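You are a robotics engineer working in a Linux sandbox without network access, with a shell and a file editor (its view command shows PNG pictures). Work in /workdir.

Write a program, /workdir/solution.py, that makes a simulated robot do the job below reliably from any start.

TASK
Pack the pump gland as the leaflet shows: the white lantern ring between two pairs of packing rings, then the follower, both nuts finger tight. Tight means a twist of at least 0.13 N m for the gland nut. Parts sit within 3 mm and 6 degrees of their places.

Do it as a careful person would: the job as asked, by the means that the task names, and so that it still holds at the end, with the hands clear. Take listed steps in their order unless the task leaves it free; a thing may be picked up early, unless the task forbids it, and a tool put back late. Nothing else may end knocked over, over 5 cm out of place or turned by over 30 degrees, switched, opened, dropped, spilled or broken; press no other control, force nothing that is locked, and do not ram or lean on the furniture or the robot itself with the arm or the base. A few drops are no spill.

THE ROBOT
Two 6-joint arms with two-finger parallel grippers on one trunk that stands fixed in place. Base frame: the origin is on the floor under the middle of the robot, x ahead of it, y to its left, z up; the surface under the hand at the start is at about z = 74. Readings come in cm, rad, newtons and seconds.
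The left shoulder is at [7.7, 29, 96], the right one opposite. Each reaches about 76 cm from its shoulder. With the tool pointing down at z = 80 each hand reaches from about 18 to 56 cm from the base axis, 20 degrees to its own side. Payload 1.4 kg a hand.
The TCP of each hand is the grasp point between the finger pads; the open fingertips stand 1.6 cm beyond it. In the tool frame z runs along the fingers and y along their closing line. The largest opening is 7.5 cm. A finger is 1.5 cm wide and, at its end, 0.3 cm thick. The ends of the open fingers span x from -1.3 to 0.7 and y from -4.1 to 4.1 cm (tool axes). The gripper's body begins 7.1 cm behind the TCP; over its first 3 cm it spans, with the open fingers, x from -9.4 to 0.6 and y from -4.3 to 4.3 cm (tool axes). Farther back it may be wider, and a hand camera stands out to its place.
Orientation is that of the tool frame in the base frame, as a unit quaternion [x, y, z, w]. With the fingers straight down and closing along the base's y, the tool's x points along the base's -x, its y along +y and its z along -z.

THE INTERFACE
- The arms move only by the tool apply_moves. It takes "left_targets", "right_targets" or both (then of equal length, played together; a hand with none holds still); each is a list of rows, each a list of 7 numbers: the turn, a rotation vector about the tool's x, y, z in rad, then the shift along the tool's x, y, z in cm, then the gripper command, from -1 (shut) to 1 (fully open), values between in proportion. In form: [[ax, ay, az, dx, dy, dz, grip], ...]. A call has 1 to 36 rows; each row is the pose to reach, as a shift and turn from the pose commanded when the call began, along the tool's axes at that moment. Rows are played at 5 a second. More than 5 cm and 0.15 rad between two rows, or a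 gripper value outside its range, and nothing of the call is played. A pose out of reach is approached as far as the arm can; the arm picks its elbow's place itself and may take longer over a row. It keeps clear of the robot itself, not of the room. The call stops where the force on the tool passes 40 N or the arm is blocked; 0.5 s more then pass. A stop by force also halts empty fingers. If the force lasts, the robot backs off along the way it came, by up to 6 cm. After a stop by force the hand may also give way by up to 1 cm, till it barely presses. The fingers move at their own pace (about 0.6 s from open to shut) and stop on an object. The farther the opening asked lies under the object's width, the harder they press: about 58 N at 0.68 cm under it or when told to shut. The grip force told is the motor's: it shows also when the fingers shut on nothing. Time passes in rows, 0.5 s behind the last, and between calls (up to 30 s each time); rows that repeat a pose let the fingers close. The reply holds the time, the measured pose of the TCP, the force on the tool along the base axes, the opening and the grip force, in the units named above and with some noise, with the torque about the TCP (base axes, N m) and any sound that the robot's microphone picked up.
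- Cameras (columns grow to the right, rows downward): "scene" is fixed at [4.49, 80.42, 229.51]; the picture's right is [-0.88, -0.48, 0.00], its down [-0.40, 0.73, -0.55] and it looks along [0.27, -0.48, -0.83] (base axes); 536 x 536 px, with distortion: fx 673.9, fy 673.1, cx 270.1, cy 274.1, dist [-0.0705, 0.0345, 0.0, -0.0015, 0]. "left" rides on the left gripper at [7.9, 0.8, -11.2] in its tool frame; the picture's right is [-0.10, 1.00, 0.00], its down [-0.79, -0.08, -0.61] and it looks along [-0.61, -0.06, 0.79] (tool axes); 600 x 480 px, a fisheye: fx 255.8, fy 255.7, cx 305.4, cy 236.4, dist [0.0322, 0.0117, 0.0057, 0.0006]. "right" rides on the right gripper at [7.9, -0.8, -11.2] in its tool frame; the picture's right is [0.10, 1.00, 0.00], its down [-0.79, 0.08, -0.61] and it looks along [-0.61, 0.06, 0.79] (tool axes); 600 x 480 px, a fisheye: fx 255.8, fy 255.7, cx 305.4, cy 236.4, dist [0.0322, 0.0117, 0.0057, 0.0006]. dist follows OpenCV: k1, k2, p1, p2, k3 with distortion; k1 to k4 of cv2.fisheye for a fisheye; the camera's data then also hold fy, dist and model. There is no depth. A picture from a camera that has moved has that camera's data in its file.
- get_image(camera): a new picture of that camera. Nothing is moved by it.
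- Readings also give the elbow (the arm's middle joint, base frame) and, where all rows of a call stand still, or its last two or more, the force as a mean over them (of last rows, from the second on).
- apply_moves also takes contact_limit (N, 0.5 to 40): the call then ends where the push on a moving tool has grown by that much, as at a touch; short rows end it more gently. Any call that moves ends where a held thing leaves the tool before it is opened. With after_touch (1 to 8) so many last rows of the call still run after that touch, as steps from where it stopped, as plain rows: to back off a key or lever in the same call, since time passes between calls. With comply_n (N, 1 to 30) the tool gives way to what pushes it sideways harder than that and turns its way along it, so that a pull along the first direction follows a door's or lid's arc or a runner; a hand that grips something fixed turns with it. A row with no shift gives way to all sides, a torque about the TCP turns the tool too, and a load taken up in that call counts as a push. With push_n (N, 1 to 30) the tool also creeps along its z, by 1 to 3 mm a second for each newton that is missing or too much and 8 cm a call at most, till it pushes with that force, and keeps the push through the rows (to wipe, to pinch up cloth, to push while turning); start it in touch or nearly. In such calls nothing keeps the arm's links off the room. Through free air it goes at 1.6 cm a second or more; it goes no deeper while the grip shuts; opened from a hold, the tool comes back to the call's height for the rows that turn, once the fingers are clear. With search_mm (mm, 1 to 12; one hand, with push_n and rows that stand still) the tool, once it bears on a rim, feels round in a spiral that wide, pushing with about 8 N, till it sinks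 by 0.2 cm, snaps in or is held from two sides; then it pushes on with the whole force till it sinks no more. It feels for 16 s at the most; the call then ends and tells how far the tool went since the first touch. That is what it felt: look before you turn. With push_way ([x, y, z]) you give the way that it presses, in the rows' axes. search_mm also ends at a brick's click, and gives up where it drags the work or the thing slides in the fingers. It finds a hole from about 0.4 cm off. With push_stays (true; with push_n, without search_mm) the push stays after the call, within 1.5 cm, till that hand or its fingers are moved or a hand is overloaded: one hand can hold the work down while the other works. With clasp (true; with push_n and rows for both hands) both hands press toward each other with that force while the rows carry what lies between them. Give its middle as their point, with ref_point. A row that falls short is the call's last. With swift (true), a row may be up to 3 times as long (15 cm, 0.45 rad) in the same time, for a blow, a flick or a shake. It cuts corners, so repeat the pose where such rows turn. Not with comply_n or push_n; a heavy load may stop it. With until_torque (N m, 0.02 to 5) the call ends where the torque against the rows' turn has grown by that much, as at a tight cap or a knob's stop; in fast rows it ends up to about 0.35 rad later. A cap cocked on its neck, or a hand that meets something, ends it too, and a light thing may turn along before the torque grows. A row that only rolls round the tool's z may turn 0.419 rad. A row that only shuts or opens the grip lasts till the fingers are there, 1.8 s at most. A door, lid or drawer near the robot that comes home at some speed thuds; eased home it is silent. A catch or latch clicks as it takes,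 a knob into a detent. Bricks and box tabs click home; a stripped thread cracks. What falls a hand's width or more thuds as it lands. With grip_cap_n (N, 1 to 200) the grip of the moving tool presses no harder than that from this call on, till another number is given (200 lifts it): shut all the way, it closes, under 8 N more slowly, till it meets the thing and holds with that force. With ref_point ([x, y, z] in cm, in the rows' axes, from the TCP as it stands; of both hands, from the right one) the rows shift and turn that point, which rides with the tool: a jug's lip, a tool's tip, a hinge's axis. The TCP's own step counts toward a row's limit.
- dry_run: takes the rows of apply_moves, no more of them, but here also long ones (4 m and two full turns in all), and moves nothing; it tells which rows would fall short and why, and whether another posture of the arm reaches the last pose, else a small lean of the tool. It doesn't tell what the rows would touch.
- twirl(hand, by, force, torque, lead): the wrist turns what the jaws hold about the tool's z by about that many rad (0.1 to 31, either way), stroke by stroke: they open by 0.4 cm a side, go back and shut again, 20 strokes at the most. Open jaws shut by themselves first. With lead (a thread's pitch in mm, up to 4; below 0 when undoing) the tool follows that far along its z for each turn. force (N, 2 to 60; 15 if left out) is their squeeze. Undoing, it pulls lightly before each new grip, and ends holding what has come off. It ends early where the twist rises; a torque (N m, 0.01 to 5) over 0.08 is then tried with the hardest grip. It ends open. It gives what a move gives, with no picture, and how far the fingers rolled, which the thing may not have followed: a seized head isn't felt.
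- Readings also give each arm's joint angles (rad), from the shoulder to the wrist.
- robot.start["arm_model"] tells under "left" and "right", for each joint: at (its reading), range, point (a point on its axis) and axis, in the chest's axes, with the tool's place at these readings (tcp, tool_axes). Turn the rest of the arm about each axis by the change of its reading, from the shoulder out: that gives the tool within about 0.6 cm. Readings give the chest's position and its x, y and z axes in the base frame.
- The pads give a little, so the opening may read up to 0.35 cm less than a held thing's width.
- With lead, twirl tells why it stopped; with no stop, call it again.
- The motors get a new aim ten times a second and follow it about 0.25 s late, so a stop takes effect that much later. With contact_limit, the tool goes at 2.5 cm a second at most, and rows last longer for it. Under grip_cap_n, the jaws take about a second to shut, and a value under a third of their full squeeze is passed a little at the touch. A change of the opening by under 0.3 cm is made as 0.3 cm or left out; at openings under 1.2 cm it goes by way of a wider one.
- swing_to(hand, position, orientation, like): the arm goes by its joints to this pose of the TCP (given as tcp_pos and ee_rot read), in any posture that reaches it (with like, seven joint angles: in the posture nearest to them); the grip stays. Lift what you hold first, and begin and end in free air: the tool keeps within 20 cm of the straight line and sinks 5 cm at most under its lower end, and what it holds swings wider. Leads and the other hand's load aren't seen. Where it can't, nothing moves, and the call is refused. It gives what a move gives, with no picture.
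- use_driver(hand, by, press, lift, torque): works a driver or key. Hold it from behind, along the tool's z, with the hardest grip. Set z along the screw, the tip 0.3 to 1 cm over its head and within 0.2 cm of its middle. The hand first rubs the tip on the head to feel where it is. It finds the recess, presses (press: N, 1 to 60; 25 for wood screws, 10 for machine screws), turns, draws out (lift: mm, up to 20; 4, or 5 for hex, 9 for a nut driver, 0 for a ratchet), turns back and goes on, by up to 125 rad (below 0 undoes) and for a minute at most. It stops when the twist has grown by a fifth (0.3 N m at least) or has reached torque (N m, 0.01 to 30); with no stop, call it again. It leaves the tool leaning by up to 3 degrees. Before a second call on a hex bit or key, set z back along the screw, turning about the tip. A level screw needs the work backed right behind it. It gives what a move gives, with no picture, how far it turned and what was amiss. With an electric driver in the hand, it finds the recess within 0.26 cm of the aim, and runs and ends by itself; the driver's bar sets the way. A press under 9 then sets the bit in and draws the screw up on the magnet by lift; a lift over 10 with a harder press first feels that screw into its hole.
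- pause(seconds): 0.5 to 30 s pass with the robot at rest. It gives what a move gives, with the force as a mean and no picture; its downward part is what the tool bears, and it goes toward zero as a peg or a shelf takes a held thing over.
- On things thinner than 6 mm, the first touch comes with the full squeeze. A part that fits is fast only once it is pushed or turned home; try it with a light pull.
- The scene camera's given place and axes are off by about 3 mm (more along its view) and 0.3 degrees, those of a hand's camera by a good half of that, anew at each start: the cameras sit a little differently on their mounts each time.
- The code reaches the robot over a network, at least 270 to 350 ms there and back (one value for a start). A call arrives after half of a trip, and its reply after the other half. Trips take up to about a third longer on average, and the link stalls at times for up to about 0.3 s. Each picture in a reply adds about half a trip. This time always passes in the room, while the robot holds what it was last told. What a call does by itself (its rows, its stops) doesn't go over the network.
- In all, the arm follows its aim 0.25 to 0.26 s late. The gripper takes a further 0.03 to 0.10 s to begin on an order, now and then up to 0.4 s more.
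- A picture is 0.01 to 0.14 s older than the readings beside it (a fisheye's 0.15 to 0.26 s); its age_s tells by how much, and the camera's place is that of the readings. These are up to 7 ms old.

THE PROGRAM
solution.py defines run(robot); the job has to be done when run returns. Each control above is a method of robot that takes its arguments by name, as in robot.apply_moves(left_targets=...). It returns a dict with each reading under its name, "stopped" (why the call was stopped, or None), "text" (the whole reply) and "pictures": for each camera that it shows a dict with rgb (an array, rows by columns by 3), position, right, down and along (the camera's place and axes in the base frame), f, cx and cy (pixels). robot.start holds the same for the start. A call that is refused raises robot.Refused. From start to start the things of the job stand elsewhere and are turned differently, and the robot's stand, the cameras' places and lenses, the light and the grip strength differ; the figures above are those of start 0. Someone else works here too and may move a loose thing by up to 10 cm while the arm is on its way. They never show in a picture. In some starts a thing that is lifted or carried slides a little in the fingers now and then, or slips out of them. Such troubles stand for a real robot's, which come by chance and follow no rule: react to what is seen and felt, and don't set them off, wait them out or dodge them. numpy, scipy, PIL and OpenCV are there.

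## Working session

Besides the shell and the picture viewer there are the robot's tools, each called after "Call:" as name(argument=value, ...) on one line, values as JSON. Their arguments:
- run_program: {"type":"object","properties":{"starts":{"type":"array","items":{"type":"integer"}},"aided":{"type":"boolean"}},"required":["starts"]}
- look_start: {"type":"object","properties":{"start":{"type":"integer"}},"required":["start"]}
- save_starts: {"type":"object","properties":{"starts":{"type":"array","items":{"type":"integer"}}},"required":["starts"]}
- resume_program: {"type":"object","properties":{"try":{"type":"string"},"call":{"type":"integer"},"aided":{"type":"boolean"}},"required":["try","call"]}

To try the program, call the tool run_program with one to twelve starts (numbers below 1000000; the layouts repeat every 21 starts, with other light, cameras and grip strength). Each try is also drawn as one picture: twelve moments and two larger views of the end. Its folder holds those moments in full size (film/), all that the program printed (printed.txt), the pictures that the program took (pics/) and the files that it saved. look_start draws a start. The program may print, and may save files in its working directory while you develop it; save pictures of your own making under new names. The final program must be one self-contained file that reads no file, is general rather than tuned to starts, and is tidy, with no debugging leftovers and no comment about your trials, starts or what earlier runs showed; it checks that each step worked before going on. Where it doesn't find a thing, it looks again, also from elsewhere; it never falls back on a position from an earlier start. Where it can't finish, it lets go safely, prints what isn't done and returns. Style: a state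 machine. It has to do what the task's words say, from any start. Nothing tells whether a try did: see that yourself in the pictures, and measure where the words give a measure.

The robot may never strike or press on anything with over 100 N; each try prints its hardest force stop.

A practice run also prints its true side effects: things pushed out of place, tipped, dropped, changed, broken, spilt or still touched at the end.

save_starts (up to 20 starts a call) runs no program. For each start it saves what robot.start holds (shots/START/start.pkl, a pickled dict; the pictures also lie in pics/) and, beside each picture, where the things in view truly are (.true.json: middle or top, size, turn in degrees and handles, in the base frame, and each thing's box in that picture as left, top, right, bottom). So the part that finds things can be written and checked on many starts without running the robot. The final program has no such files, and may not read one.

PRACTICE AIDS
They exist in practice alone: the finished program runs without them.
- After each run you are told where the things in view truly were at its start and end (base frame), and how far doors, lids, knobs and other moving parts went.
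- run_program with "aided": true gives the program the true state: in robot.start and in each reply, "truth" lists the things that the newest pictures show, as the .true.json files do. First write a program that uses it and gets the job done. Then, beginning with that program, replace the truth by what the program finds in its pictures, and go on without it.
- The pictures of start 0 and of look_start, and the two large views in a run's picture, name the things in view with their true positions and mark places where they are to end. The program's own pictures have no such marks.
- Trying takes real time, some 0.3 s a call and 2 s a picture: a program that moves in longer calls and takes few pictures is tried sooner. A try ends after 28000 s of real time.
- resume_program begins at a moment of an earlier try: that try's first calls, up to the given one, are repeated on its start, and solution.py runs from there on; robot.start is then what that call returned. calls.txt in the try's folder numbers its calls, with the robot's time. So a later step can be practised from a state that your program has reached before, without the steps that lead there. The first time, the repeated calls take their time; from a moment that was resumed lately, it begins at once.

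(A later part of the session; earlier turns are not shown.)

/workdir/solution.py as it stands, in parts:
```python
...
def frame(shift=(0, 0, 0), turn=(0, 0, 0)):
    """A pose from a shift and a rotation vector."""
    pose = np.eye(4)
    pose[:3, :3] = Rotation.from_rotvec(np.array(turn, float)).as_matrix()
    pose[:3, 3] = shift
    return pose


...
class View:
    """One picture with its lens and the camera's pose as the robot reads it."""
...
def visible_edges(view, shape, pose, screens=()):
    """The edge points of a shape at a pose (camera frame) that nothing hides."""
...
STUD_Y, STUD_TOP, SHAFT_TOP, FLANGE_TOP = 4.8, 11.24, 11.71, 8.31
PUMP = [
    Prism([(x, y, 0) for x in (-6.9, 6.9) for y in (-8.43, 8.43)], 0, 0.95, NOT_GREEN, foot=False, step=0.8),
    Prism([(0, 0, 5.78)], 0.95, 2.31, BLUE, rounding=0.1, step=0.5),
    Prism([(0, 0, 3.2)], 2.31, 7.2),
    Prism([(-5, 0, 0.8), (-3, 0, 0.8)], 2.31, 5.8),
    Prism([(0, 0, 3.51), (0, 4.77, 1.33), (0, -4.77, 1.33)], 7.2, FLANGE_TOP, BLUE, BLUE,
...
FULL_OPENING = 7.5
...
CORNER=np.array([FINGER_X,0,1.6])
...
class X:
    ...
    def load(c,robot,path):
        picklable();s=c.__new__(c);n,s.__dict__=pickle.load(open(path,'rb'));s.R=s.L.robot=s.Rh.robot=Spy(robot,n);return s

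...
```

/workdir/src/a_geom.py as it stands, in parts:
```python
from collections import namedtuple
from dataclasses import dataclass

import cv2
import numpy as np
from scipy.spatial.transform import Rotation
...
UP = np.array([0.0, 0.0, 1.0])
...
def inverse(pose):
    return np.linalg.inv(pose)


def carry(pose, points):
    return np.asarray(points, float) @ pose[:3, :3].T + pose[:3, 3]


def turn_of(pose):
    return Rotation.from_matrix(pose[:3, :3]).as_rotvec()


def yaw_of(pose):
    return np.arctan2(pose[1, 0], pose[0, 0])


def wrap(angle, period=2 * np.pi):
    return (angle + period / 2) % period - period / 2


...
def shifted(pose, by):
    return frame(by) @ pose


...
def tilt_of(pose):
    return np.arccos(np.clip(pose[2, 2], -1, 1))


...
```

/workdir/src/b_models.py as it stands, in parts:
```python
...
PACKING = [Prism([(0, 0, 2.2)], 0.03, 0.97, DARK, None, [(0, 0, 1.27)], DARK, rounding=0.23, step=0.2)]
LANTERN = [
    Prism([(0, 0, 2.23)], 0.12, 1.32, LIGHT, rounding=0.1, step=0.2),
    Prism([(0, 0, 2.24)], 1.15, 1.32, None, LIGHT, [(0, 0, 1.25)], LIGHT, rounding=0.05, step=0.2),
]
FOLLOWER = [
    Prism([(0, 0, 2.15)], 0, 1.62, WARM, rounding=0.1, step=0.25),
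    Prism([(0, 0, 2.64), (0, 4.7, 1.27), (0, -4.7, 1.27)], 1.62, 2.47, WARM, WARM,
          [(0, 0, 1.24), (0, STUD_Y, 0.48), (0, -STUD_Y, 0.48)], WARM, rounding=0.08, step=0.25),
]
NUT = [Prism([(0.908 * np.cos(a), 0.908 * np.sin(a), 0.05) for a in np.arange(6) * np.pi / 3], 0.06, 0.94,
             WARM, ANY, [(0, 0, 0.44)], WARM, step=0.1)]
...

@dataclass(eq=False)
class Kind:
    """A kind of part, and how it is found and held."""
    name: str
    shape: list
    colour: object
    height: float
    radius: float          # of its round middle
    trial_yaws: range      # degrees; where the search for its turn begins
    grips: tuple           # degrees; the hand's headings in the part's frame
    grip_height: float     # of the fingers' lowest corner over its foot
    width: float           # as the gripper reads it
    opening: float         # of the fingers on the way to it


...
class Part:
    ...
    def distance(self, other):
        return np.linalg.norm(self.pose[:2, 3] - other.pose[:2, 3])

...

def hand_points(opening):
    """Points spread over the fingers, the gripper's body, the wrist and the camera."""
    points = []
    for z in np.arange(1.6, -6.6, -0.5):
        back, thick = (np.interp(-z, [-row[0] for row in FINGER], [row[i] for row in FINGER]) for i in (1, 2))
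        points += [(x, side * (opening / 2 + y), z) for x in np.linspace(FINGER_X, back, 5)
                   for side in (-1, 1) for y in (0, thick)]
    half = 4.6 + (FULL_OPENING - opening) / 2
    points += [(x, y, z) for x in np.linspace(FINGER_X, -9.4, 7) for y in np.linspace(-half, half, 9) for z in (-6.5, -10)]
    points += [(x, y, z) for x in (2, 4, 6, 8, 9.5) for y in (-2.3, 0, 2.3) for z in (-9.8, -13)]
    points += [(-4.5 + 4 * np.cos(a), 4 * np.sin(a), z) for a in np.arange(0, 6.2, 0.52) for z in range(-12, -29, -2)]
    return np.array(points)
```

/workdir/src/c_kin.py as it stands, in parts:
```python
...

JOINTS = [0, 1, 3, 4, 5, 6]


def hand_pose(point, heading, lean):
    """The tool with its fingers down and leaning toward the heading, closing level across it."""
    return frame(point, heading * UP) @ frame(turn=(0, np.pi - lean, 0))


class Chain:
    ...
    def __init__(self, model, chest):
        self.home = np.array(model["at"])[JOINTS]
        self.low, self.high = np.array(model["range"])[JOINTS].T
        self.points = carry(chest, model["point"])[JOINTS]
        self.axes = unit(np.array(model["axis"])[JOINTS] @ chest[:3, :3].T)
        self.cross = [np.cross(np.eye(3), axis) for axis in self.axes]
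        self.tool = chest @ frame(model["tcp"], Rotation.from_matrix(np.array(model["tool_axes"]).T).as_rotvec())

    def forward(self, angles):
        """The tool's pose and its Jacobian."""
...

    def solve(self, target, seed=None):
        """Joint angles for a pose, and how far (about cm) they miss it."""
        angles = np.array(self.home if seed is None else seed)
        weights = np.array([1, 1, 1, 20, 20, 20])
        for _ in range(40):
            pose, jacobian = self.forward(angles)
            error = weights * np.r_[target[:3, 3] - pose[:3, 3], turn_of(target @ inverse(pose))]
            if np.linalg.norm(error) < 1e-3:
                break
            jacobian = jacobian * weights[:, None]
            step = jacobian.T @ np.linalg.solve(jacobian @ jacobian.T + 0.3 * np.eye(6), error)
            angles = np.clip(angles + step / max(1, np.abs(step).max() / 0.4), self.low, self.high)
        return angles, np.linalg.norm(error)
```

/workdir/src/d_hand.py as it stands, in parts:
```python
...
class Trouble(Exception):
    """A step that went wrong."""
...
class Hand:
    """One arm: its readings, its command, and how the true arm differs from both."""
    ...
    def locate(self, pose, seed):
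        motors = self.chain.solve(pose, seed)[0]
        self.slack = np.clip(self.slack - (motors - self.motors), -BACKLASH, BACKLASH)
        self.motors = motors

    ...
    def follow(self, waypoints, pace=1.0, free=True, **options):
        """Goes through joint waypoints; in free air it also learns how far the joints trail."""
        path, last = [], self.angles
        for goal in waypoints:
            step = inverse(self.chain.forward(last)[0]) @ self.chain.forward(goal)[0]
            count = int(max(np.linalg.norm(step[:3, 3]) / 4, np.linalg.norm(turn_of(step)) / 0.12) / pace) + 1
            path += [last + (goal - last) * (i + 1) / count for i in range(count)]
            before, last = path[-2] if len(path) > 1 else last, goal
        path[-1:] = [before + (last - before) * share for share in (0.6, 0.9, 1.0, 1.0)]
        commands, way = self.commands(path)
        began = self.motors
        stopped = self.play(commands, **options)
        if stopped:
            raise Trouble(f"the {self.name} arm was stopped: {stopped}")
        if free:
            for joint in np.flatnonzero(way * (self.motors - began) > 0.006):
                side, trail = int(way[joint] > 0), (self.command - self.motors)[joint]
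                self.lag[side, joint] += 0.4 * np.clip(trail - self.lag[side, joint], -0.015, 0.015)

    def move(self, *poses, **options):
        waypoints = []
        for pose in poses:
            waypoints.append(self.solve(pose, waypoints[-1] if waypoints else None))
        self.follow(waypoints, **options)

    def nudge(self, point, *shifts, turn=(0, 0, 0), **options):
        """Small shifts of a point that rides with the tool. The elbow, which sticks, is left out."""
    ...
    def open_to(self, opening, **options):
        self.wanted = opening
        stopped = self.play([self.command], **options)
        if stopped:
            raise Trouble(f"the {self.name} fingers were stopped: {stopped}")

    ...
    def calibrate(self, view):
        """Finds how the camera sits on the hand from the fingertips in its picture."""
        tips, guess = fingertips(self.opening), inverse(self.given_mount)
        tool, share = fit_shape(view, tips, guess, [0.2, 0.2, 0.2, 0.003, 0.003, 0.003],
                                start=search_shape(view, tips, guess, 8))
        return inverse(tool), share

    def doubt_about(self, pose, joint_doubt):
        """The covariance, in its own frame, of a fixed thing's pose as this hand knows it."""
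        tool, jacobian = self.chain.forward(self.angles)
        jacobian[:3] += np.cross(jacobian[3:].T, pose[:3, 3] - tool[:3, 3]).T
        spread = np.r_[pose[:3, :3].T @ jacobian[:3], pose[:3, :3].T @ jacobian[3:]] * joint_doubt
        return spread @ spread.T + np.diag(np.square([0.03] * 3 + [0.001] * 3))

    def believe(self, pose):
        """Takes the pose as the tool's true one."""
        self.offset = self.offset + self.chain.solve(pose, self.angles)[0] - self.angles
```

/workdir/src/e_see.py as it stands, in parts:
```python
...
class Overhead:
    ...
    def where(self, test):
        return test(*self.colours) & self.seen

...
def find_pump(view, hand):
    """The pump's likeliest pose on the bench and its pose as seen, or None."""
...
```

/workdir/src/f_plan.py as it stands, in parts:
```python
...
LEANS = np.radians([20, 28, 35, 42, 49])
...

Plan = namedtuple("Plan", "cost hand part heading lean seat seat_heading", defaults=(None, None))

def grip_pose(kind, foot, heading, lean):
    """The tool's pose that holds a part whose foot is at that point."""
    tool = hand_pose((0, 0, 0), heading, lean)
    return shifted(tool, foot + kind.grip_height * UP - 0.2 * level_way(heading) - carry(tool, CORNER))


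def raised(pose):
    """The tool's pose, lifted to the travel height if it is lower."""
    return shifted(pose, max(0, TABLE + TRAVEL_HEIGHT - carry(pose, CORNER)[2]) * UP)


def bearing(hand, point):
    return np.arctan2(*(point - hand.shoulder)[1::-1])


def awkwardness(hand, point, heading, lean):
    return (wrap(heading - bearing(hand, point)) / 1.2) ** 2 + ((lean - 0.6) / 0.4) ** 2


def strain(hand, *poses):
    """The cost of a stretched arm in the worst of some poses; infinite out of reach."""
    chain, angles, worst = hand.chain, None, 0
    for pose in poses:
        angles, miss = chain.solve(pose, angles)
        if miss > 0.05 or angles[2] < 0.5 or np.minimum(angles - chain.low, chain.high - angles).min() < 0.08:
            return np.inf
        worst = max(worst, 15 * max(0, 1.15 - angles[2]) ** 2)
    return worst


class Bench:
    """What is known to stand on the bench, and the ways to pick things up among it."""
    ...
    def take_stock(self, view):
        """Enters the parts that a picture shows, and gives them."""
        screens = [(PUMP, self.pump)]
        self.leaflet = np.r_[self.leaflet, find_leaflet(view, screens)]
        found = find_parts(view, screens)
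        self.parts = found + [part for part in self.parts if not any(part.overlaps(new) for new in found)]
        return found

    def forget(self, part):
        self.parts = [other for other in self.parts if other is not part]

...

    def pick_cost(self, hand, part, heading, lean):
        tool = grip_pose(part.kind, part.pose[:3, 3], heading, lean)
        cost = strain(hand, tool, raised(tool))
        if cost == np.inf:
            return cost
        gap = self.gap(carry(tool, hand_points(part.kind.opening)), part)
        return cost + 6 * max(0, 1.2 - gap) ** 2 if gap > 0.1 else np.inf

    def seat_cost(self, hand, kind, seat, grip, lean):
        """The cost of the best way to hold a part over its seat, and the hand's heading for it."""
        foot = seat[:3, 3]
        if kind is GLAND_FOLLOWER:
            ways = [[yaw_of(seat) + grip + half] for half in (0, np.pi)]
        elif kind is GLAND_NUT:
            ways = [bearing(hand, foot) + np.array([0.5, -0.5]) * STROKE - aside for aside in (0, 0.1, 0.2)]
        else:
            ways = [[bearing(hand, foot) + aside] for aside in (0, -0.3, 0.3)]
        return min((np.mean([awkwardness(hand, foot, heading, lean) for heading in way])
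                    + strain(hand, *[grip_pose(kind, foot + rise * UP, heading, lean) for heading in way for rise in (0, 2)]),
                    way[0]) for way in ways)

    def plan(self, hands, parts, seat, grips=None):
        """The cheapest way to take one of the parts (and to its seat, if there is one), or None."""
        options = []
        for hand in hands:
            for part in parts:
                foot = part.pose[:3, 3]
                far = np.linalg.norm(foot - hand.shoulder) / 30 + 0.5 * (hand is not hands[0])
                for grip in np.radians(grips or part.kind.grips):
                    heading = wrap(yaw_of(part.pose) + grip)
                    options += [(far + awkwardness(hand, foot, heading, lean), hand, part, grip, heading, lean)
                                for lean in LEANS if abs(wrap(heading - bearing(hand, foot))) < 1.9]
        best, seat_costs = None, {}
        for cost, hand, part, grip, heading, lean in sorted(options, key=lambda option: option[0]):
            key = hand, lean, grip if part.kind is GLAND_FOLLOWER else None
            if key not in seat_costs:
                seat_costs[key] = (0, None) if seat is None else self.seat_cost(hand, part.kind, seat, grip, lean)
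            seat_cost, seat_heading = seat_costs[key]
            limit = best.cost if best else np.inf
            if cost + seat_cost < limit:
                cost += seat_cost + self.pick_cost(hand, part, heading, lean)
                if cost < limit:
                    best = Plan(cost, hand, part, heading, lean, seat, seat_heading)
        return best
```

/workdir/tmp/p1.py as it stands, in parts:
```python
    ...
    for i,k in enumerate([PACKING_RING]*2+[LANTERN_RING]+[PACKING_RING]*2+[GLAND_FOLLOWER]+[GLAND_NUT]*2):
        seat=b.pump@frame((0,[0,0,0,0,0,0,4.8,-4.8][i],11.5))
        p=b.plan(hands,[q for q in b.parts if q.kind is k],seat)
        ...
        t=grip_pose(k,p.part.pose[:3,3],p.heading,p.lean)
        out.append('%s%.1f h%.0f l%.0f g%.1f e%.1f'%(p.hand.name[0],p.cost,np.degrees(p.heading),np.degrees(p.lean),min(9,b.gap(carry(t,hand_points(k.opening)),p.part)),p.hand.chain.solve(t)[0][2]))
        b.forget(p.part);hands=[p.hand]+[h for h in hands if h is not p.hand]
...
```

```bash
cd /workdir; python - <<'E'
p='/workdir/src/c_kin.py';s=open(p).read()
s=s.replace('''JOINTS = [0, 1, 3, 4, 5, 6]
''','''JOINTS = [0, 1, 3, 4, 5, 6]
ELBOW, LEAST_BEND = 2, 0.42
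''')
s=s.replace('''        self.points = carry(chest''','''        self.low[ELBOW] = LEAST_BEND
        self.points = carry(chest''',1)
a=s.index('    def solve(')
s=s[:a]+'''    def solve(self, target, seed=None):
        """Joint angles for a pose or the nearest to it, and how far (about cm) they miss it."""
        angles = np.array(self.home if seed is None else seed)
        weights = np.array([1, 1, 1, 20, 20, 20])
        for _ in range(40):
            pose, jacobian = self.forward(angles)
            error = weights * np.r_[target[:3, 3] - pose[:3, 3], turn_of(target @ inverse(pose))]
            jacobian, free = jacobian * weights[:, None], np.ones(6, bool)
            for _ in range(2):
                slopes = jacobian * free
                step = slopes.T @ np.linalg.solve(slopes @ slopes.T + 0.3 * np.eye(6), error)
                free &= np.where(step > 0, angles < self.high, angles > self.low)
            if np.abs(step).max() < 2e-5:
                break
            angles = np.clip(angles + step / max(1, np.abs(step).max() / 0.4), self.low, self.high)
        return angles, np.linalg.norm(error)
'''
open(p,'w').write(s)
p='/workdir/src/b_models.py';s=open(p).read()
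a=s.index('    grips: tuple');b=s.index('@dataclass(eq=False)\nclass Part')
s=s[:a]+'''    grips: dict            # the hand's headings in the part's frame (degrees), each with a cost
    grip_height: float     # of the fingers' lowest corner over its foot
    width: float           # as the gripper reads it
    openings: tuple        # of the fingers on the way to it: with room to spare, and in a tight spot


def grips_around(period, first, costs):
    return {middle + aside: cost for middle in range(first, 360, period)
            for off, cost in costs.items() for aside in (-off, off)}


ANY_GRIP = grips_around(15, 0, {0: 0})
PACKING_RING = Kind("packing ring", PACKING, is_black, 1.0, 2.2, range(1), ANY_GRIP, 0.2, 4.3, (6.2, 5.3))
LANTERN_RING = Kind("lantern ring", LANTERN, is_white, 1.4, 2.2, range(1), ANY_GRIP, 0.3, 4.35, (6.2, 5.3))
GLAND_FOLLOWER = Kind("follower", FOLLOWER, is_warm, 2.5, 2.8, range(0, 180, 30),
                      grips_around(180, 90, {0: 0, 15: 0, 28: 4, 39: 7}), 1.0, 5.2, (7.5, 7.0))
GLAND_NUT = Kind("nut", NUT, is_warm, 1.0, 0.9, range(0, 60, 20),
                 grips_around(60, 0, {0: 0, 18: 2}), 0.25, 1.62, (3.5, 2.6))


'''+s[b:]
open(p,'w').write(s)
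p='/workdir/src/f_plan.py';s=open(p).read()
s=s.replace('''Plan = namedtuple("Plan", "cost hand part heading lean seat seat_heading", defaults=(None, None))''','''Plan = namedtuple("Plan", "cost hand part heading lean opening seat_heading")''')
s=s.replace('((lean - 0.6) / 0.4) ** 2','((lean - 0.58) / 0.28) ** 2')
s=s.replace('''miss > 0.05 or angles[2] < 0.5 or np''','''miss > 0.05 or np''').replace('15 * max(0, 1.15 - angles[2]) ** 2','14 * max(0, 1.05 - angles[ELBOW]) ** 2')
a=s.index('    def pick_cost');b=s.index('    def seat_cost')
s=s[:a]+'''    def pick_cost(self, hand, part, heading, lean):
        """The cost of taking a part this way, and the fingers' opening for it."""
        tool = grip_pose(part.kind, part.pose[:3, 3], heading, lean)
        cost = strain(hand, tool, shifted(tool, 3 * UP))
        if cost == np.inf:
            return cost, None
        gaps = [self.gap(carry(tool, hand_points(opening)), part) for opening in part.kind.openings]
        return min((cost + tight + 6 * max(0, 1.2 - gap) ** 2 if gap > 0.1 else np.inf, opening)
                   for tight, (gap, opening) in enumerate(zip(gaps, part.kind.openings)))

'''+s[b:]
a=s.index('    def plan(')
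s=s[:a]+'''    def plan(self, hands, parts, seat):
        """The cheapest way to bring one of the parts to its seat, or None. The first hand is preferred."""
        options = []
        for hand, part, lean in product(hands, parts, LEANS):
            foot = part.pose[:3, 3]
            far = np.linalg.norm(foot - hand.shoulder) / 30 + 0.5 * (hand is not hands[0])
            for grip, cost in part.kind.grips.items():
                heading = wrap(yaw_of(part.pose) + np.radians(grip))
                if abs(wrap(heading - bearing(hand, foot))) < 1.9:
                    options.append((cost + far + awkwardness(hand, foot, heading, lean), hand, part, grip, heading, lean))
        best, seat_costs = None, {}
        for cost, hand, part, grip, heading, lean in sorted(options, key=lambda option: option[0]):
            limit = best.cost if best else np.inf
            if cost >= limit:
                break
            key = hand, lean, grip if part.kind is GLAND_FOLLOWER else None
            if key not in seat_costs:
                seat_costs[key] = self.seat_cost(hand, part.kind, seat, np.radians(grip), lean)
            seat_cost, seat_heading = seat_costs[key]
            if cost + seat_cost < limit:
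                pick_cost, opening = self.pick_cost(hand, part, heading, lean)
                if cost + seat_cost + pick_cost < limit:
                    best = Plan(cost + seat_cost + pick_cost, hand, part, heading, lean, opening, seat_heading)
        return best
'''
s=s.replace('for rise in (0, 2)','for rise in (0, 1)')
open(p,'w').write(s)
p='/workdir/src/a_geom.py';s=open(p).read()
s=s.replace('from dataclasses import dataclass\n','from dataclasses import dataclass\nfrom functools import cache\nfrom itertools import product\n')
open(p,'w').write(s)
p='/workdir/src/b_models.py';s=open(p).read()
s=s.replace('def hand_points','@cache\ndef hand_points')
open(p,'w').write(s)
E
sed -i 's/hand_points(k.opening)/hand_points(p.opening)/; s/(0,\[0,0,0,0,0,0,4.8,-4.8\]\[i\],11.5)/(0,[0,0,0,0,0,0,4.8,-4.8][i],11.5)/' tmp/p1.py; python tmp/p1.py
```

```text
0 r2.2 h50 l35 g7.8 e1.8 | r2.4 h9 l35 g1.0 e1.2 | r2.9 h43 l42 g4.0 e1.0 | l2.9 h0 l42 g9.0 e2.4 | l4.2 h-27 l49 g1.3 e1.1 | r4.7 h84 l35 g3.1 e0.9 | r3.4 h20 l42 g4.6 e1.8 | r2.8 h11 l35 g9.0 e1.3 1s
1 l2.4 h-32 l42 g4.1 e2.3 | l2.5 h-12 l42 g6.1 e2.2 | l2.8 h-11 l42 g4.9 e1.7 | r2.6 h56 l35 g1.0 e1.6 | l3.5 h-14 l42 g9.0 e1.2 | r3.5 h49 l35 g6.4 e1.3 | r2.9 h8 l42 g9.0 e2.5 | r2.3 h-5 l35 g2.9 e2.2 1s
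2 r2.1 h38 l35 g4.1 e2.1 | r2.8 h45 l42 g4.1 e1.1 | l3.2 h-14 l42 g3.0 e1.8 | l2.6 h-8 l42 g9.0 e2.0 | l3.0 h-24 l42 g2.7 e1.2 | r3.6 h-56 l35 g3.7 e1.2 | r2.9 h-7 l42 g7.2 e2.6 | r2.4 h15 l35 g9.0 e2.2 1s
3 l2.3 h-14 l42 g8.6 e2.5 | r2.4 h38 l35 g1.5 e1.6 | l3.3 h-19 l42 g2.4 e1.7 | l2.7 h-16 l42 g9.0 e1.9 | l4.5 h-28 l42 g1.0 e0.9 | r13.0 h-44 l42 g4.6 e1.2 | r2.8 h-2 l42 g9.0 e2.6 | r5.5 h55 l42 g0.8 e2.0 1s
4 r2.2 h59 l35 g9.0 e2.0 | r2.8 h41 l42 g4.6 e1.1 | l3.3 h-18 l42 g4.8 e1.8 | l2.7 h-5 l42 g9.0 e1.8 | l2.9 h-22 l42 g3.5 e1.5 | r3.9 h66 l35 g3.7 e1.0 | r2.7 h-10 l42 g9.0 e2.8 | r2.5 h17 l35 g9.0 e2.0 1s
5 l2.2 h-29 l42 g6.7 e2.7 | l2.4 h-8 l42 g5.0 e2.4 | r2.6 h21 l35 g1.8 e1.1 | r1.9 h50 l35 g3.8 e1.6 | r3.0 h51 l42 g4.4 e1.0 | r3.9 h-42 l35 g2.2 e1.5 | r2.8 h1 l42 g6.8 e2.5 | r2.3 h8 l35 g3.5 e2.2 1s
6 l2.3 h-30 l42 g6.1 e2.5 | r2.5 h48 l35 g3.4 e1.4 | l3.5 h-6 l42 g3.0 e1.3 | l2.7 h-15 l42 g5.5 e1.9 | l2.7 h-28 l42 g9.0 e1.8 | r13.8 h61 l49 g5.5 e0.8 | r2.9 h-11 l42 g3.5 e2.4 | r2.5 h19 l35 g9.0 e2.0 1s
7 r2.3 h36 l35 g3.4 e1.8 | l2.8 h-17 l42 g9.0 e2.4 | l3.0 h-61 l42 g1.4 e1.6 | l2.8 h-10 l42 g9.0 e1.7 | l2.9 h-21 l42 g9.0 e1.5 | r3.8 h62 l35 g6.5 e1.3 | r2.8 h-35 l42 g4.3 e2.8 | r2.3 h25 l35 g9.0 e2.4 1s
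8 l2.2 h-22 l42 g4.2 e2.6 | r2.4 h41 l35 g4.0 e1.6 | l4.4 h-68 l42 g0.9 e1.0 | r2.6 h33 l35 g3.5 e1.1 | l3.2 h-13 l42 g9.0 e1.8 | r4.0 h78 l35 g2.7 e1.2 | r2.9 h10 l42 g5.2 e2.5 | r2.4 h23 l35 g2.3 e2.1 1s
9 l2.4 h-15 l42 g3.8 e2.4 | l2.5 h-24 l42 g3.9 e2.2 | r2.4 h49 l35 g1.3 e1.5 | l3.4 h-21 l42 g6.4 e1.6 | l4.2 h-16 l49 g9.0 e1.1 | r4.8 h72 l35 g1.4 e1.3 | r2.9 h24 l42 g3.5 e2.4 | r2.6 h-18 l35 g6.5 e1.8 1s
10 l2.4 h-20 l42 g6.2 e2.4 | r2.4 h55 l35 g1.1 e1.7 | l3.5 h-44 l42 g1.3 e1.3 | l2.7 h-9 l42 g1.3 e1.9 | l2.7 h-17 l42 g7.0 e1.8 | r6.4 h-61 l28 g1.2 e1.0 | r2.7 h4 l42 g9.0 e2.7 | r2.3 h-11 l35 g3.8 e2.3 1s
11 r2.0 h41 l35 g5.6 e2.2 | r1.8 h56 l35 g6.5 e1.8 | l3.2 h-19 l42 g3.0 e1.8 | l2.5 h-28 l42 g9.0 e2.3 | l7.8 h-12 l42 g0.4 e0.8 | r3.7 h62 l35 g3.8 e1.2 | r2.9 h-4 l42 g3.4 e2.5 | r2.2 h-6 l35 g9.0 e2.3 1s
12 l2.4 h-28 l42 g5.0 e2.3 | l2.6 h-20 l42 g2.1 e2.0 | l2.8 h-27 l42 g3.6 e1.7 | l2.6 h-6 l42 g9.0 e2.0 | l3.0 h-20 l42 g4.9 e1.2 | r12.2 h52 l42 g6.0 e0.8 | r3.1 h-12 l42 g6.7 e2.2 | r2.5 h24 l35 g4.4 e2.0 1s
13 r2.2 h54 l35 g9.0 e2.0 | r2.3 h60 l35 g9.0 e1.0 | r2.8 h42 l42 g2.0 e1.0 | l3.2 h3 l42 g9.0 e1.9 | l7.1 h-38 l49 g0.9 e0.7 | r3.7 h-62 l35 g4.4 e1.1 | r2.9 h-15 l42 g8.9 e2.4 | r2.3 h12 l35 g2.0 e2.1 1s
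14 r2.4 h49 l35 g6.8 e1.6 | l2.9 h-13 l42 g4.4 e2.3 | l2.9 h-40 l42 g1.4 e1.6 | l2.6 h2 l42 g9.0 e2.0 | l3.0 h-20 l42 g9.0 e1.2 | r4.4 h73 l35 g2.4 e1.0 | r3.1 h22 l42 g2.2 e2.2 | r2.4 h-15 l35 g5.9 e2.0 1s
15 l2.4 h-27 l42 g5.2 e2.3 | r2.4 h45 l35 g1.9 e1.5 | r3.2 h37 l42 g2.8 e0.9 | l3.2 h-14 l42 g9.0 e1.9 | l5.1 h-18 l49 g3.1 e0.8 | r10.9 h71 l49 g2.1 e0.8 | r3.0 h33 l42 g9.0 e2.5 | r2.7 h23 l35 g9.0 e1.7 1s
16 r2.1 h43 l35 g8.2 e2.1 | l2.8 h-6 l42 g8.4 e2.5 | r2.5 h34 l35 g1.1 e1.4 | r2.9 h35 l42 g5.8 e1.0 | l3.5 h-16 l42 g9.0 e1.3 | r3.7 h-58 l35 g4.4 e1.0 | r2.9 h-3 l42 g5.9 e2.5 | r2.6 h26 l35 g3.9 e1.8 1s
17 r2.2 h46 l35 g4.7 e1.9 | r2.0 h55 l35 g4.7 e1.4 | r2.8 h40 l42 g2.0 e1.1 | l2.9 h-15 l42 g9.0 e2.4 | l2.9 h-9 l42 g9.0 e1.5 | r4.8 h-86 l35 g6.3 e0.9 | r2.7 h-1 l42 g7.6 e2.8 | r2.0 h-3 l35 g9.0 e2.6 1s
18 r2.2 h41 l35 g1.3 e1.9 | r2.2 h56 l35 g7.0 e1.0 | r2.8 h45 l42 g2.0 e1.0 | l3.2 h-2 l42 g7.3 e1.9 | l2.9 h-22 l42 g9.0 e1.4 | r11.2 h60 l42 g2.2 e1.0 | r2.9 h-26 l42 g9.0 e2.4 | r2.6 h-15 l35 g2.8 e1.7 1s
19 r2.2 h41 l35 g3.8 e2.0 | r1.9 h34 l35 g3.1 e1.5 | r1.7 h17 l35 g1.3 e2.0 | r2.0 h52 l35 g9.0 e1.4 | r3.5 h33 l42 g3.6 e0.9 | r5.8 h-66 l28 g1.4 e1.0 | r2.2 h-26 l35 g6.4 e2.4 | r8.5 h81 l42 g0.6 e1.0 1s
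```

```bash
cd /workdir; cat > src/g_job.py <<'E'


# --------------------------------------------------------- the state machine

ORDER = [PACKING_RING, PACKING_RING, LANTERN_RING, PACKING_RING, PACKING_RING, GLAND_FOLLOWER, GLAND_NUT, GLAND_NUT]
BORE_FLOOR = 2.4
GRIP_FORCE = 30
MOST_TROUBLES = 25

# Places to look from: hand, x, y, z, heading and lean in degrees.
LOOKOUTS = [("right", 42, -20, 97, 15, 20), ("left", 42, 10, 97, -15, 20),
            ("right", 30, -28, 97, 0, 5), ("left", 30, 10, 97, -15, 5),
            ("right", 52, -30, 95, 35, 25), ("left", 52, 12, 95, -40, 25),
            ("right", 44, -42, 97, -15, 20), ("left", 44, 32, 97, 10, 20)]


class Job:
    """Each state is a method that does one step, checks it, and gives the next state."""

    def __init__(self, robot):
        self.hands = [Hand(robot, "right"), Hand(robot, "left")]
        self.bench = Bench()
        self.done = self.troubles = self.lookouts = 0
        self.plan = self.held = None

    @property
    def hand(self):
        return self.hands[0]

    @property
    def kind(self):
        return ORDER[self.done]

    @property
    def seat(self):
        """Where the next part goes on: the top of the shaft or of a stud."""
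        if self.kind is GLAND_NUT:
            return self.bench.pump @ frame((0, STUD_Y * (1 if self.done == 6 else -1), STUD_TOP))
        return self.bench.pump @ frame(SHAFT_TOP * UP)

    # Moving and looking.

    def use(self, hand):
        """Makes a hand the working one, with the other out of its way."""
        if hand is not self.hand:
            self.park(self.hand)
            self.hands.reverse()

    def park(self, hand):
        side = np.sign(hand.shoulder[1])
        self.travel(hand, hand_pose((27, 40 * side, 101), 0.35 * side, 0.1))

    def travel(self, hand, goal):
        """Straight up to the travel height, and across to the goal."""
        start, solve = hand.pose, hand.chain.solve
        path = [solve(shifted(start, share * (raised(start) - start)[:3, 3]), hand.angles)[0] for share in (0.25, 1)]
        end = solve(raised(goal))[0]
        for angles in np.linspace(path[-1], end, 5)[1:]:
            path.append(solve(raised(hand.chain.forward(angles)[0]), angles)[0])
        hand.follow(path + [solve(goal, end)[0]])

    def look(self, doubt=0.006, span=9):
        """A picture from the working hand; the pump in it tells where that hand truly is."""
        hand, pump = self.hand, self.bench.pump
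        view = hand.picture()
        view.screens = [(part.kind.shape, part.pose) for part in self.bench.parts]
        if self.held is not None:
            view.screens.append((self.kind.shape, hand.pose @ self.held))
        fit = fit_thing(view, PUMP, pump, hand.doubt_about(pump, doubt), span, view.screens)
        view.anchored = fit.share > 0.55 and fit.count > 40
        if view.anchored:
            hand.believe(pump @ inverse(fit.pose) @ hand.pose)
            view.eye = hand.pose @ hand.mount
        return view

    def see_part(self, view, guess, doubt, span=6):
        if self.kind is not PACKING_RING:
            view.blocked = view.unlit
        fit = fit_thing(view, self.kind.shape, guess, doubt, span, [(PUMP, self.bench.pump)])
        if fit.share < 0.5 or fit.count < 30:
            raise Trouble(f"the {self.kind.name} isn't where it should be")
        return fit.pose

    def see_held(self):
        """The pose of the part in the fingers, in which it may have slid."""
        view = self.look()
        if abs(self.hand.opening - self.width) > 0.5:
            raise Trouble(f"the {self.kind.name} has left the fingers")
        axes = np.kron(np.eye(2), self.held[:3, :3].T) * [0.12, 0.04, 0.12, 0.02, 0.05, 0.02]
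        pose = self.see_part(view, self.hand.pose @ self.held, axes @ axes.T)
        self.held = inverse(self.hand.pose) @ pose
        return pose

    def tool_for(self, foot, heading):
        """The tool's pose that has the held part upright with its foot at a point."""
        tool = hand_pose((0, 0, 0), heading, self.plan.lean)
        part = tool @ self.held
        turn = np.cross(part[:3, 2], UP)
        if self.kind is GLAND_FOLLOWER:
            turn[2] = wrap(yaw_of(self.bench.pump) - yaw_of(part), np.pi)
        tool = frame(turn=turn) @ tool
        return shifted(tool, foot - (tool @ self.held)[:3, 3])

    # States.

    def begin(self):
        for hand in self.hands:
            hand.mount = hand.calibrate(View(hand.robot.start["pictures"][hand.name]))[0]
        self.park(self.hands[1])
        return self.locate_pump

    def go_to_lookout(self):
        name, x, y, z, heading, lean = LOOKOUTS[self.lookouts % len(LOOKOUTS)]
        self.lookouts += 1
        self.use(next(hand for hand in self.hands if hand.name == name))
        self.hand.wanted = FULL_OPENING
        self.travel(self.hand, hand_pose((x, y, z), *np.radians([heading, lean])))

    def locate_pump(self):
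        sightings = {}
        while len(sightings) < 2:
            if self.lookouts >= 2 * len(LOOKOUTS):
                return self.give_up
            self.go_to_lookout()
            view = self.hand.picture()
            found = find_pump(view, self.hand)
            if found:
                sightings[self.hand] = view, self.hand.angles, *found
        first, second = (sighting[2] for sighting in sightings.values())
        self.bench.pump = first @ frame((inverse(first) @ second)[:3, 3] / 2,
                                        wrap(yaw_of(second) - yaw_of(first), np.pi) / 2 * UP)
        for hand, (view, angles, _, seen) in sightings.items():
            seen = seen @ frame(turn=np.pi * UP * (seen[:3, 0] @ first[:3, 0] < 0))
            view.eye = self.bench.pump @ inverse(seen) @ view.eye
            hand.believe(view.eye @ inverse(hand.mount), angles)
            self.bench.take_stock(view)
        self.lookouts = 0
        return self.choose

    def search(self):
        if self.lookouts >= 2 * len(LOOKOUTS):
            return self.give_up
        self.go_to_lookout()
        self.bench.take_stock(self.look(0.012, 14))
        return self.choose

    def choose(self):
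        if self.done == len(ORDER):
            return self.finish
        self.plan = self.bench.plan(self.hands, [part for part in self.bench.parts if part.kind is self.kind], self.seat)
        return self.approach if self.plan else self.search

    def approach(self):
        plan = self.plan
        self.use(plan.hand)
        self.hand.wanted = plan.opening
        self.travel(self.hand, raised(grip_pose(self.kind, plan.part.pose[:3, 3], plan.heading, plan.lean)))
        found = self.bench.take_stock(self.look(0.012, 14))
        self.bench.forget(plan.part)
        same = [part for part in found if part.kind is self.kind and part.distance(plan.part) < 3]
        self.plan = self.bench.plan([self.hand], same, self.seat)
        return self.descend if self.plan else self.choose

    def descend(self):
        hand, plan, part = self.hand, self.plan, self.plan.part
        hand.wanted = plan.opening
        heading = plan.heading - yaw_of(part.pose)

        def goal(rise=0.0):
            return grip_pose(self.kind, part.pose[:3, 3] + rise * UP, yaw_of(part.pose) + heading, plan.lean)

        self.travel(hand, raised(goal()))
        hand.move(goal(6), goal(3))
        part.pose = self.see_part(self.look(), part.pose, [0.6, 0.6, 0.25, 0.015, 0.015, 0.15], 12)
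        hand.move(goal(0.35), pace=0.25)
        for _ in range(4):
            part.pose = self.see_part(self.look(), part.pose, [0.3, 0.3, 0.15, 0.01, 0.01, 0.1])
            error = goal()[:3, 3] - hand.pose[:3, 3]
            if np.linalg.norm(error[:2]) < 0.25 and -0.15 < error[2] < 0.2:
                return self.grasp
            hand.nudge(hand.pose[:3, 3], error, free=False)
        raise Trouble(f"the fingers don't get round the {self.kind.name}")

    def grasp(self):
        hand, part = self.hand, self.plan.part
        hand.open_to(0, grip_cap_n=GRIP_FORCE)
        self.width = hand.opening
        if not 0.9 < self.width / self.kind.width < 1.35:
            raise Trouble(f"the fingers missed the {self.kind.name}")
        self.bench.forget(part)
        centred = shifted(part.pose, hand.pose[:3, 1] * -(inverse(hand.pose) @ part.pose)[1, 3])
        self.held = inverse(hand.pose) @ centred
        pose = self.see_part(self.look(), centred, [0.15, 0.15, 0.1, 0.02, 0.02, 0.15])
        self.held = inverse(hand.pose) @ pose
        return self.align

    def align(self):
        hand, seat = self.hand, self.seat[:3, 3]
        foot, loose = seat + 0.45 * UP, self.kind is not GLAND_FOLLOWER
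        self.travel(hand, self.tool_for(foot + 1.3 * UP, self.plan.seat_heading))
        for _ in range(9):
            part = self.see_held()
            goal = self.tool_for(foot, self.plan.seat_heading)
            shift, turn = foot - part[:3, 3], turn_of(goal @ inverse(hand.pose))
            skew = np.degrees(np.linalg.norm(turn[:2]))
            if skew > (5 if loose else 2.5) or np.linalg.norm(shift[:2]) > 0.8:
                hand.move(shifted(goal, 0.5 * UP), pace=0.3)
            elif np.linalg.norm(shift[:2]) > 0.09 or abs(shift[2]) > 0.3 or (not loose and abs(turn[2]) > 0.017):
                hand.nudge(part[:3, 3], shift, turn=turn)
            else:
                return self.start_nut if self.kind is GLAND_NUT else self.thread_shaft
        raise Trouble(f"the {self.kind.name} can't be lined up")

    def thread_shaft(self):
        hand, seat = self.hand, self.seat[:3, 3]
        foot = (hand.pose @ self.held)[:3, 3]
        hand.nudge(foot, seat - 1.1 * UP - foot, free=False)
        part = self.see_held()
        if part[2, 3] > seat[2] - 0.45 or tilt_of(part) > 0.2:
            raise Trouble(f"the {self.kind.name} didn't go over the shaft")
        return self.seat_follower if self.kind is GLAND_FOLLOWER else self.drop_ring

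    def drop_ring(self):
        hand = self.hand
        foot = (hand.pose @ self.held)[:3, 3]
        hand.nudge(foot, carry(self.bench.pump, (FLANGE_TOP + 0.4) * UP) - foot, free=False)
        hand.open_to(self.width + 0.9)
        self.held = None
        self.look()
        self.done += 1
        self.lookouts = 0
        return self.choose

    def seat_follower(self):
        hand = self.hand
        for height in (9.3, 8.4, 7.5):
            part = hand.pose @ self.held
            turn = turn_of(self.tool_for(part[:3, 3], self.plan.seat_heading) @ inverse(hand.pose))
            hand.nudge(part[:3, 3], carry(self.bench.pump, height * UP) - part[:3, 3], turn=turn, free=False)
            self.see_held()
        hand.open_to(min(FULL_OPENING, self.width + 1.2))
        self.held = None
        self.look()
        self.done += 1
        return self.choose

    def start_nut(self):
        return self.finish

    def recover(self):
        return self.give_up

    def finish(self):
        return None

    def give_up(self):
        print("Not done:", ", ".join(kind.name for kind in ORDER[self.done:]))
        return None


def run(robot):
    job = Job(robot)
    state = job.begin
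    while state:
        try:
            state = state()
        except (Trouble, robot.Refused) as trouble:
            print(trouble)
            state = job.recover
E
python - <<'E'
p='/workdir/src/d_hand.py';s=open(p).read()
a=s.index('    def believe(')
s=s[:a]+'''    def believe(self, pose, angles=None):
        """Takes the pose as the tool's true one, now or when the arm was thought to have these angles."""
        angles = self.angles if angles is None else angles
        self.offset = self.offset + self.chain.solve(pose, angles)[0] - angles
'''
s=s.replace('''        for goal in waypoints:
            step''','''        for goal in waypoints:
            if path and np.abs(goal - last).max() < 1e-4:
                continue
            step''')
open(p,'w').write(s)
p='/workdir/src/c_kin.py';s=open(p).read()
s=s.replace('''        self.low[ELBOW] = LEAST_BEND
''','')
s=s.replace('''    def solve(self, target, seed=None):''','''    def solve(self, target, seed=None, bend=LEAST_BEND):''')
s=s.replace('''        weights = np.array([1, 1, 1, 20, 20, 20])
''','''        weights, low = np.array([1, 1, 1, 20, 20, 20]), np.where(np.arange(6) == ELBOW, bend, self.low)
''').replace('angles > self.low)','angles > low)').replace('/ 0.4), self.low, self.high)','/ 0.4), low, self.high)')
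open(p,'w').write(s)
p='/workdir/src/d_hand.py';s=open(p).read()
s=s.replace('motors = self.chain.solve(pose, seed)[0]','motors = self.chain.solve(pose, seed, 0)[0]').replace('self.chain.solve(pose, angles)[0] - angles','self.chain.solve(pose, angles, 0)[0] - angles')
open(p,'w').write(s)
p='/workdir/src/f_plan.py';s=open(p).read()
s=s.replace('if miss > 0.05 or np','if miss > 0.05 or angles[ELBOW] < 0.5 or np')
open(p,'w').write(s)
E
cat > dev/h2.py <<'E'


# ---- dev harness
import pickle, time, os, sys, types, traceback
np.set_printoptions(precision=2, suppress=True, linewidth=200)
D = np.radians
class Spy:
    def __init__(s, robot, n=0):
        s.robot = robot; s.start = robot.start; s.log = []; s.n = n; s.t = 0; s.truth = []
        s.keep(robot.start)
    def keep(s, rep):
        s.t = rep.get('t', s.t)
        if rep.get('truth') and rep.get('pictures'): s.truth = rep['truth']
    def __getattr__(s, name):
        f = getattr(s.robot, name)
        if not callable(f) or name == 'Refused': return f
        def call(**kw):
            rep = f(**kw); s.n += 1; s.keep(rep)
            s.log.append((s.n, name, kw, {k: v for k, v in rep.items() if k != 'pictures'}))
            if name != 'get_image':
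                h = 'left' if 'left_targets' in kw else 'right'
                extra = [l for l in rep['text'].split('\n') if not l.startswith(('t:', 'left_', 'right_', 'chest', 'truth'))]
                print('   #%d t%.0f %s rows %d F' % (s.n, s.t, h[0], len(kw.get(h + '_targets', []))), rep[h + '_force'], 'T', rep[h + '_wrist_torque'], 'w', rep[h + '_gripper_width'], rep[h + '_grasp_force'], ('STOPPED %s' % rep['stopped']) if rep.get('stopped') else '', ' '.join(extra)[:300])
            return rep
        return call
def picklable():
    m = sys.modules.setdefault('devsol', types.ModuleType('devsol'))
    for k, c in list(globals().items()):
        if isinstance(c, (type, types.FunctionType)) and c.__module__ in ('<run_path>', 'devsol', '__main__', 'solution'): c.__module__ = 'devsol'; setattr(m, k, c)
KINDS = {k.name: k for k in ORDER}
Kind.__reduce__ = lambda k: (kind_named, (k.name,))
def kind_named(n): return KINDS[n]
SPY = None; FITS = []; VIEWS = []
_fit_thing = fit_thing
def fit_thing(view, shape, guess, doubt, span=0, screens=()):
    f = _fit_thing(view, shape, guess, doubt, span, screens)
    if not hasattr(view, 'fits'): view.fits = []
    view.fits.append((shape, inverse(view.eye) @ f.pose, [(o, inverse(view.eye) @ p) for o, p in screens], f, view.blocked, guess, doubt))
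    return f
def show(view):
    fits = getattr(view, 'fits', [])
    fits = [f for f in fits if f[3].share > .6 or f is fits[0] or f is fits[-1]][:14]
    a, b, c, d = (170, 40, 430, 260); sc = 3
    im = cv2.resize((255 * (view.rgb[b:d, a:c, ::-1] / 255) ** .75).astype(np.uint8), None, fx=sc, fy=sc, interpolation=cv2.INTER_CUBIC)
    keep = view.blocked
    for f in fits:
        view.blocked = f[4]
        for u in visible_edges(view, f[0], f[1], f[2])[1]:
            cv2.circle(im, tuple(np.rint((u - (a, b) + .5) * sc * 16 - 8).astype(int)), 14, (0, 255, 255) if f[0] is PUMP else (0, 0, 255), -1, cv2.LINE_AA, 4)
    view.blocked = keep
    cv2.imwrite('o_%03d_%s.jpg' % (view.n, view.state), im, [cv2.IMWRITE_JPEG_QUALITY, 85])
def flush():
    while VIEWS:
        v = VIEWS.pop()
        show(v)
        pickle.dump(dict(picture=v.picture, eye=v.eye, blocked=np.packbits(v.first_blocked), truth=v.truth, state=v.state, extra=v.extra, fits=[([k for k, g in globals().items() if g is f[0] and k.isupper()], f[1], f[3].share, f[3].count, f[5], f[6]) for f in getattr(v, 'fits', [])]), open('v_%03d.pkl' % v.n, 'wb'))
_view_init = View.__init__
def view_init(self, picture): _view_init(self, picture); self.picture = picture
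View.__init__ = view_init
_picture = Hand.picture
def picture(self):
    flush(); v = _picture(self); v.n = SPY.n; v.state = SPY.state; v.truth = SPY.truth; v.first_blocked = v.blocked.copy()
    v.extra = dict(hand=self.name, mount=self.mount, opening=self.opening, angles=self.angles, pump=SPY.job.bench.pump, held=SPY.job.held, done=SPY.job.done); VIEWS.append(v); return v
Hand.picture = picture
_look = Job.look
def look(self, *a, **k):
    before = self.hand.offset; v = _look(self, *a, **k); f = v.fits[0][3]; h = self.hand
    print('   @%d pump %.2f/%d' % (v.n, f.share, f.count), 'jump', h.pose[:3, 3] - h.chain.forward(h.angles - h.offset + before)[0][:3, 3], 'off', (1000 * h.offset).round().astype(int), 'corner', carry(inverse(self.bench.pump) @ h.pose, CORNER))
    return v
Job.look = look
_see = Job.see_part
def see(self, view, *a, **k):
    try: return _see(self, view, *a, **k)
    finally:
        f = view.fits[-1][3]; P = inverse(self.bench.pump) @ f.pose; H = inverse(self.hand.pose) @ f.pose
        T = [t for t in view.truth if t['name'].split()[-1 if 'gland' in t['name'] else 0] in self.kind.name and 'centre' in t]
        t = min(T, key=lambda t: np.linalg.norm(np.array(t['centre']) - f.pose[:3, 3]), default=None)
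        print('      part %.2f/%d' % (f.share, f.count), P[:3, 3], 'tilt', np.degrees(P[:2, 2]).round(1), 'yaw %.1f' % np.degrees(yaw_of(P)), 'inhand', H[:3, 3], 'TRUE' if t else '', *([t['centre'], t['yaw'], t['tilt']] if t else []))
Job.see_part = see
def dump(job, state):
    picklable()
    for h in job.hands: h.robot = None; h.reply = {k: v for k, v in h.reply.items() if k != 'pictures'}
    pickle.dump((SPY.n, state, job.__dict__), open('s_%03d_%s.pkl' % (SPY.n, state), 'wb'))
    for h in job.hands: h.robot = SPY
RESUME = None; STOP_AT = None; STOP_ON_TROUBLE = False
def run(robot):
    global SPY
    if RESUME:
        picklable(); job = Job.__new__(Job); n, name, job.__dict__ = pickle.load(open(RESUME, 'rb')); SPY = Spy(robot, n)
        for h in job.hands: h.robot = SPY
        state = getattr(job, name)
    else:
        SPY = Spy(robot); job = Job(SPY); state = job.begin
    SPY.job = job
    try:
        while state:
            SPY.state = state.__name__; dump(job, SPY.state); p = job.plan
            print('== %s done %d call %d t %.0f' % (SPY.state, job.done, SPY.n, SPY.t), *(['%s %s cost %.1f at' % (p.hand.name, p.part.kind.name, p.cost), p.part.pose[:3, 3], 'head %.0f lean %.0f open %.1f seat %.0f' % (np.degrees(p.heading), np.degrees(p.lean), p.opening, np.degrees(p.seat_heading))] if SPY.state == 'descend' else []))
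            if STOP_AT and STOP_AT(job, SPY.state): break
            try: state = state()
            except (Trouble, robot.Refused) as trouble:
                print('TROUBLE', SPY.state, job.done, SPY.n, trouble)
                state = None if STOP_ON_TROUBLE else job.recover
    except Exception: print('CRASH', traceback.format_exc())
    finally:
        flush(); pickle.dump(SPY.log, open('log.pkl', 'wb')); print('END done', job.done, 't', SPY.t, 'pump', job.bench.pump if job.bench.pump is None else (job.bench.pump[:2, 3], np.degrees(yaw_of(job.bench.pump)).round(1)))
E
cat > mk.sh <<'E'
#!/bin/bash
# usage: mk.sh [extra python lines]   (dev build)
cd /workdir; cat src/*.py dev/h2.py > solution.py; for l in "$@"; do if [ -f "$l" ]; then cat "$l"; else echo "$l"; fi >> solution.py; done; python -m py_compile solution.py
E
chmod +x mk.sh; ./mk.sh; python -m pyflakes solution.py 2>/dev/null | head; df -h /workdir | tail -1
```

```text
/dev/vda        252G  1.7G   80G   3% /
```

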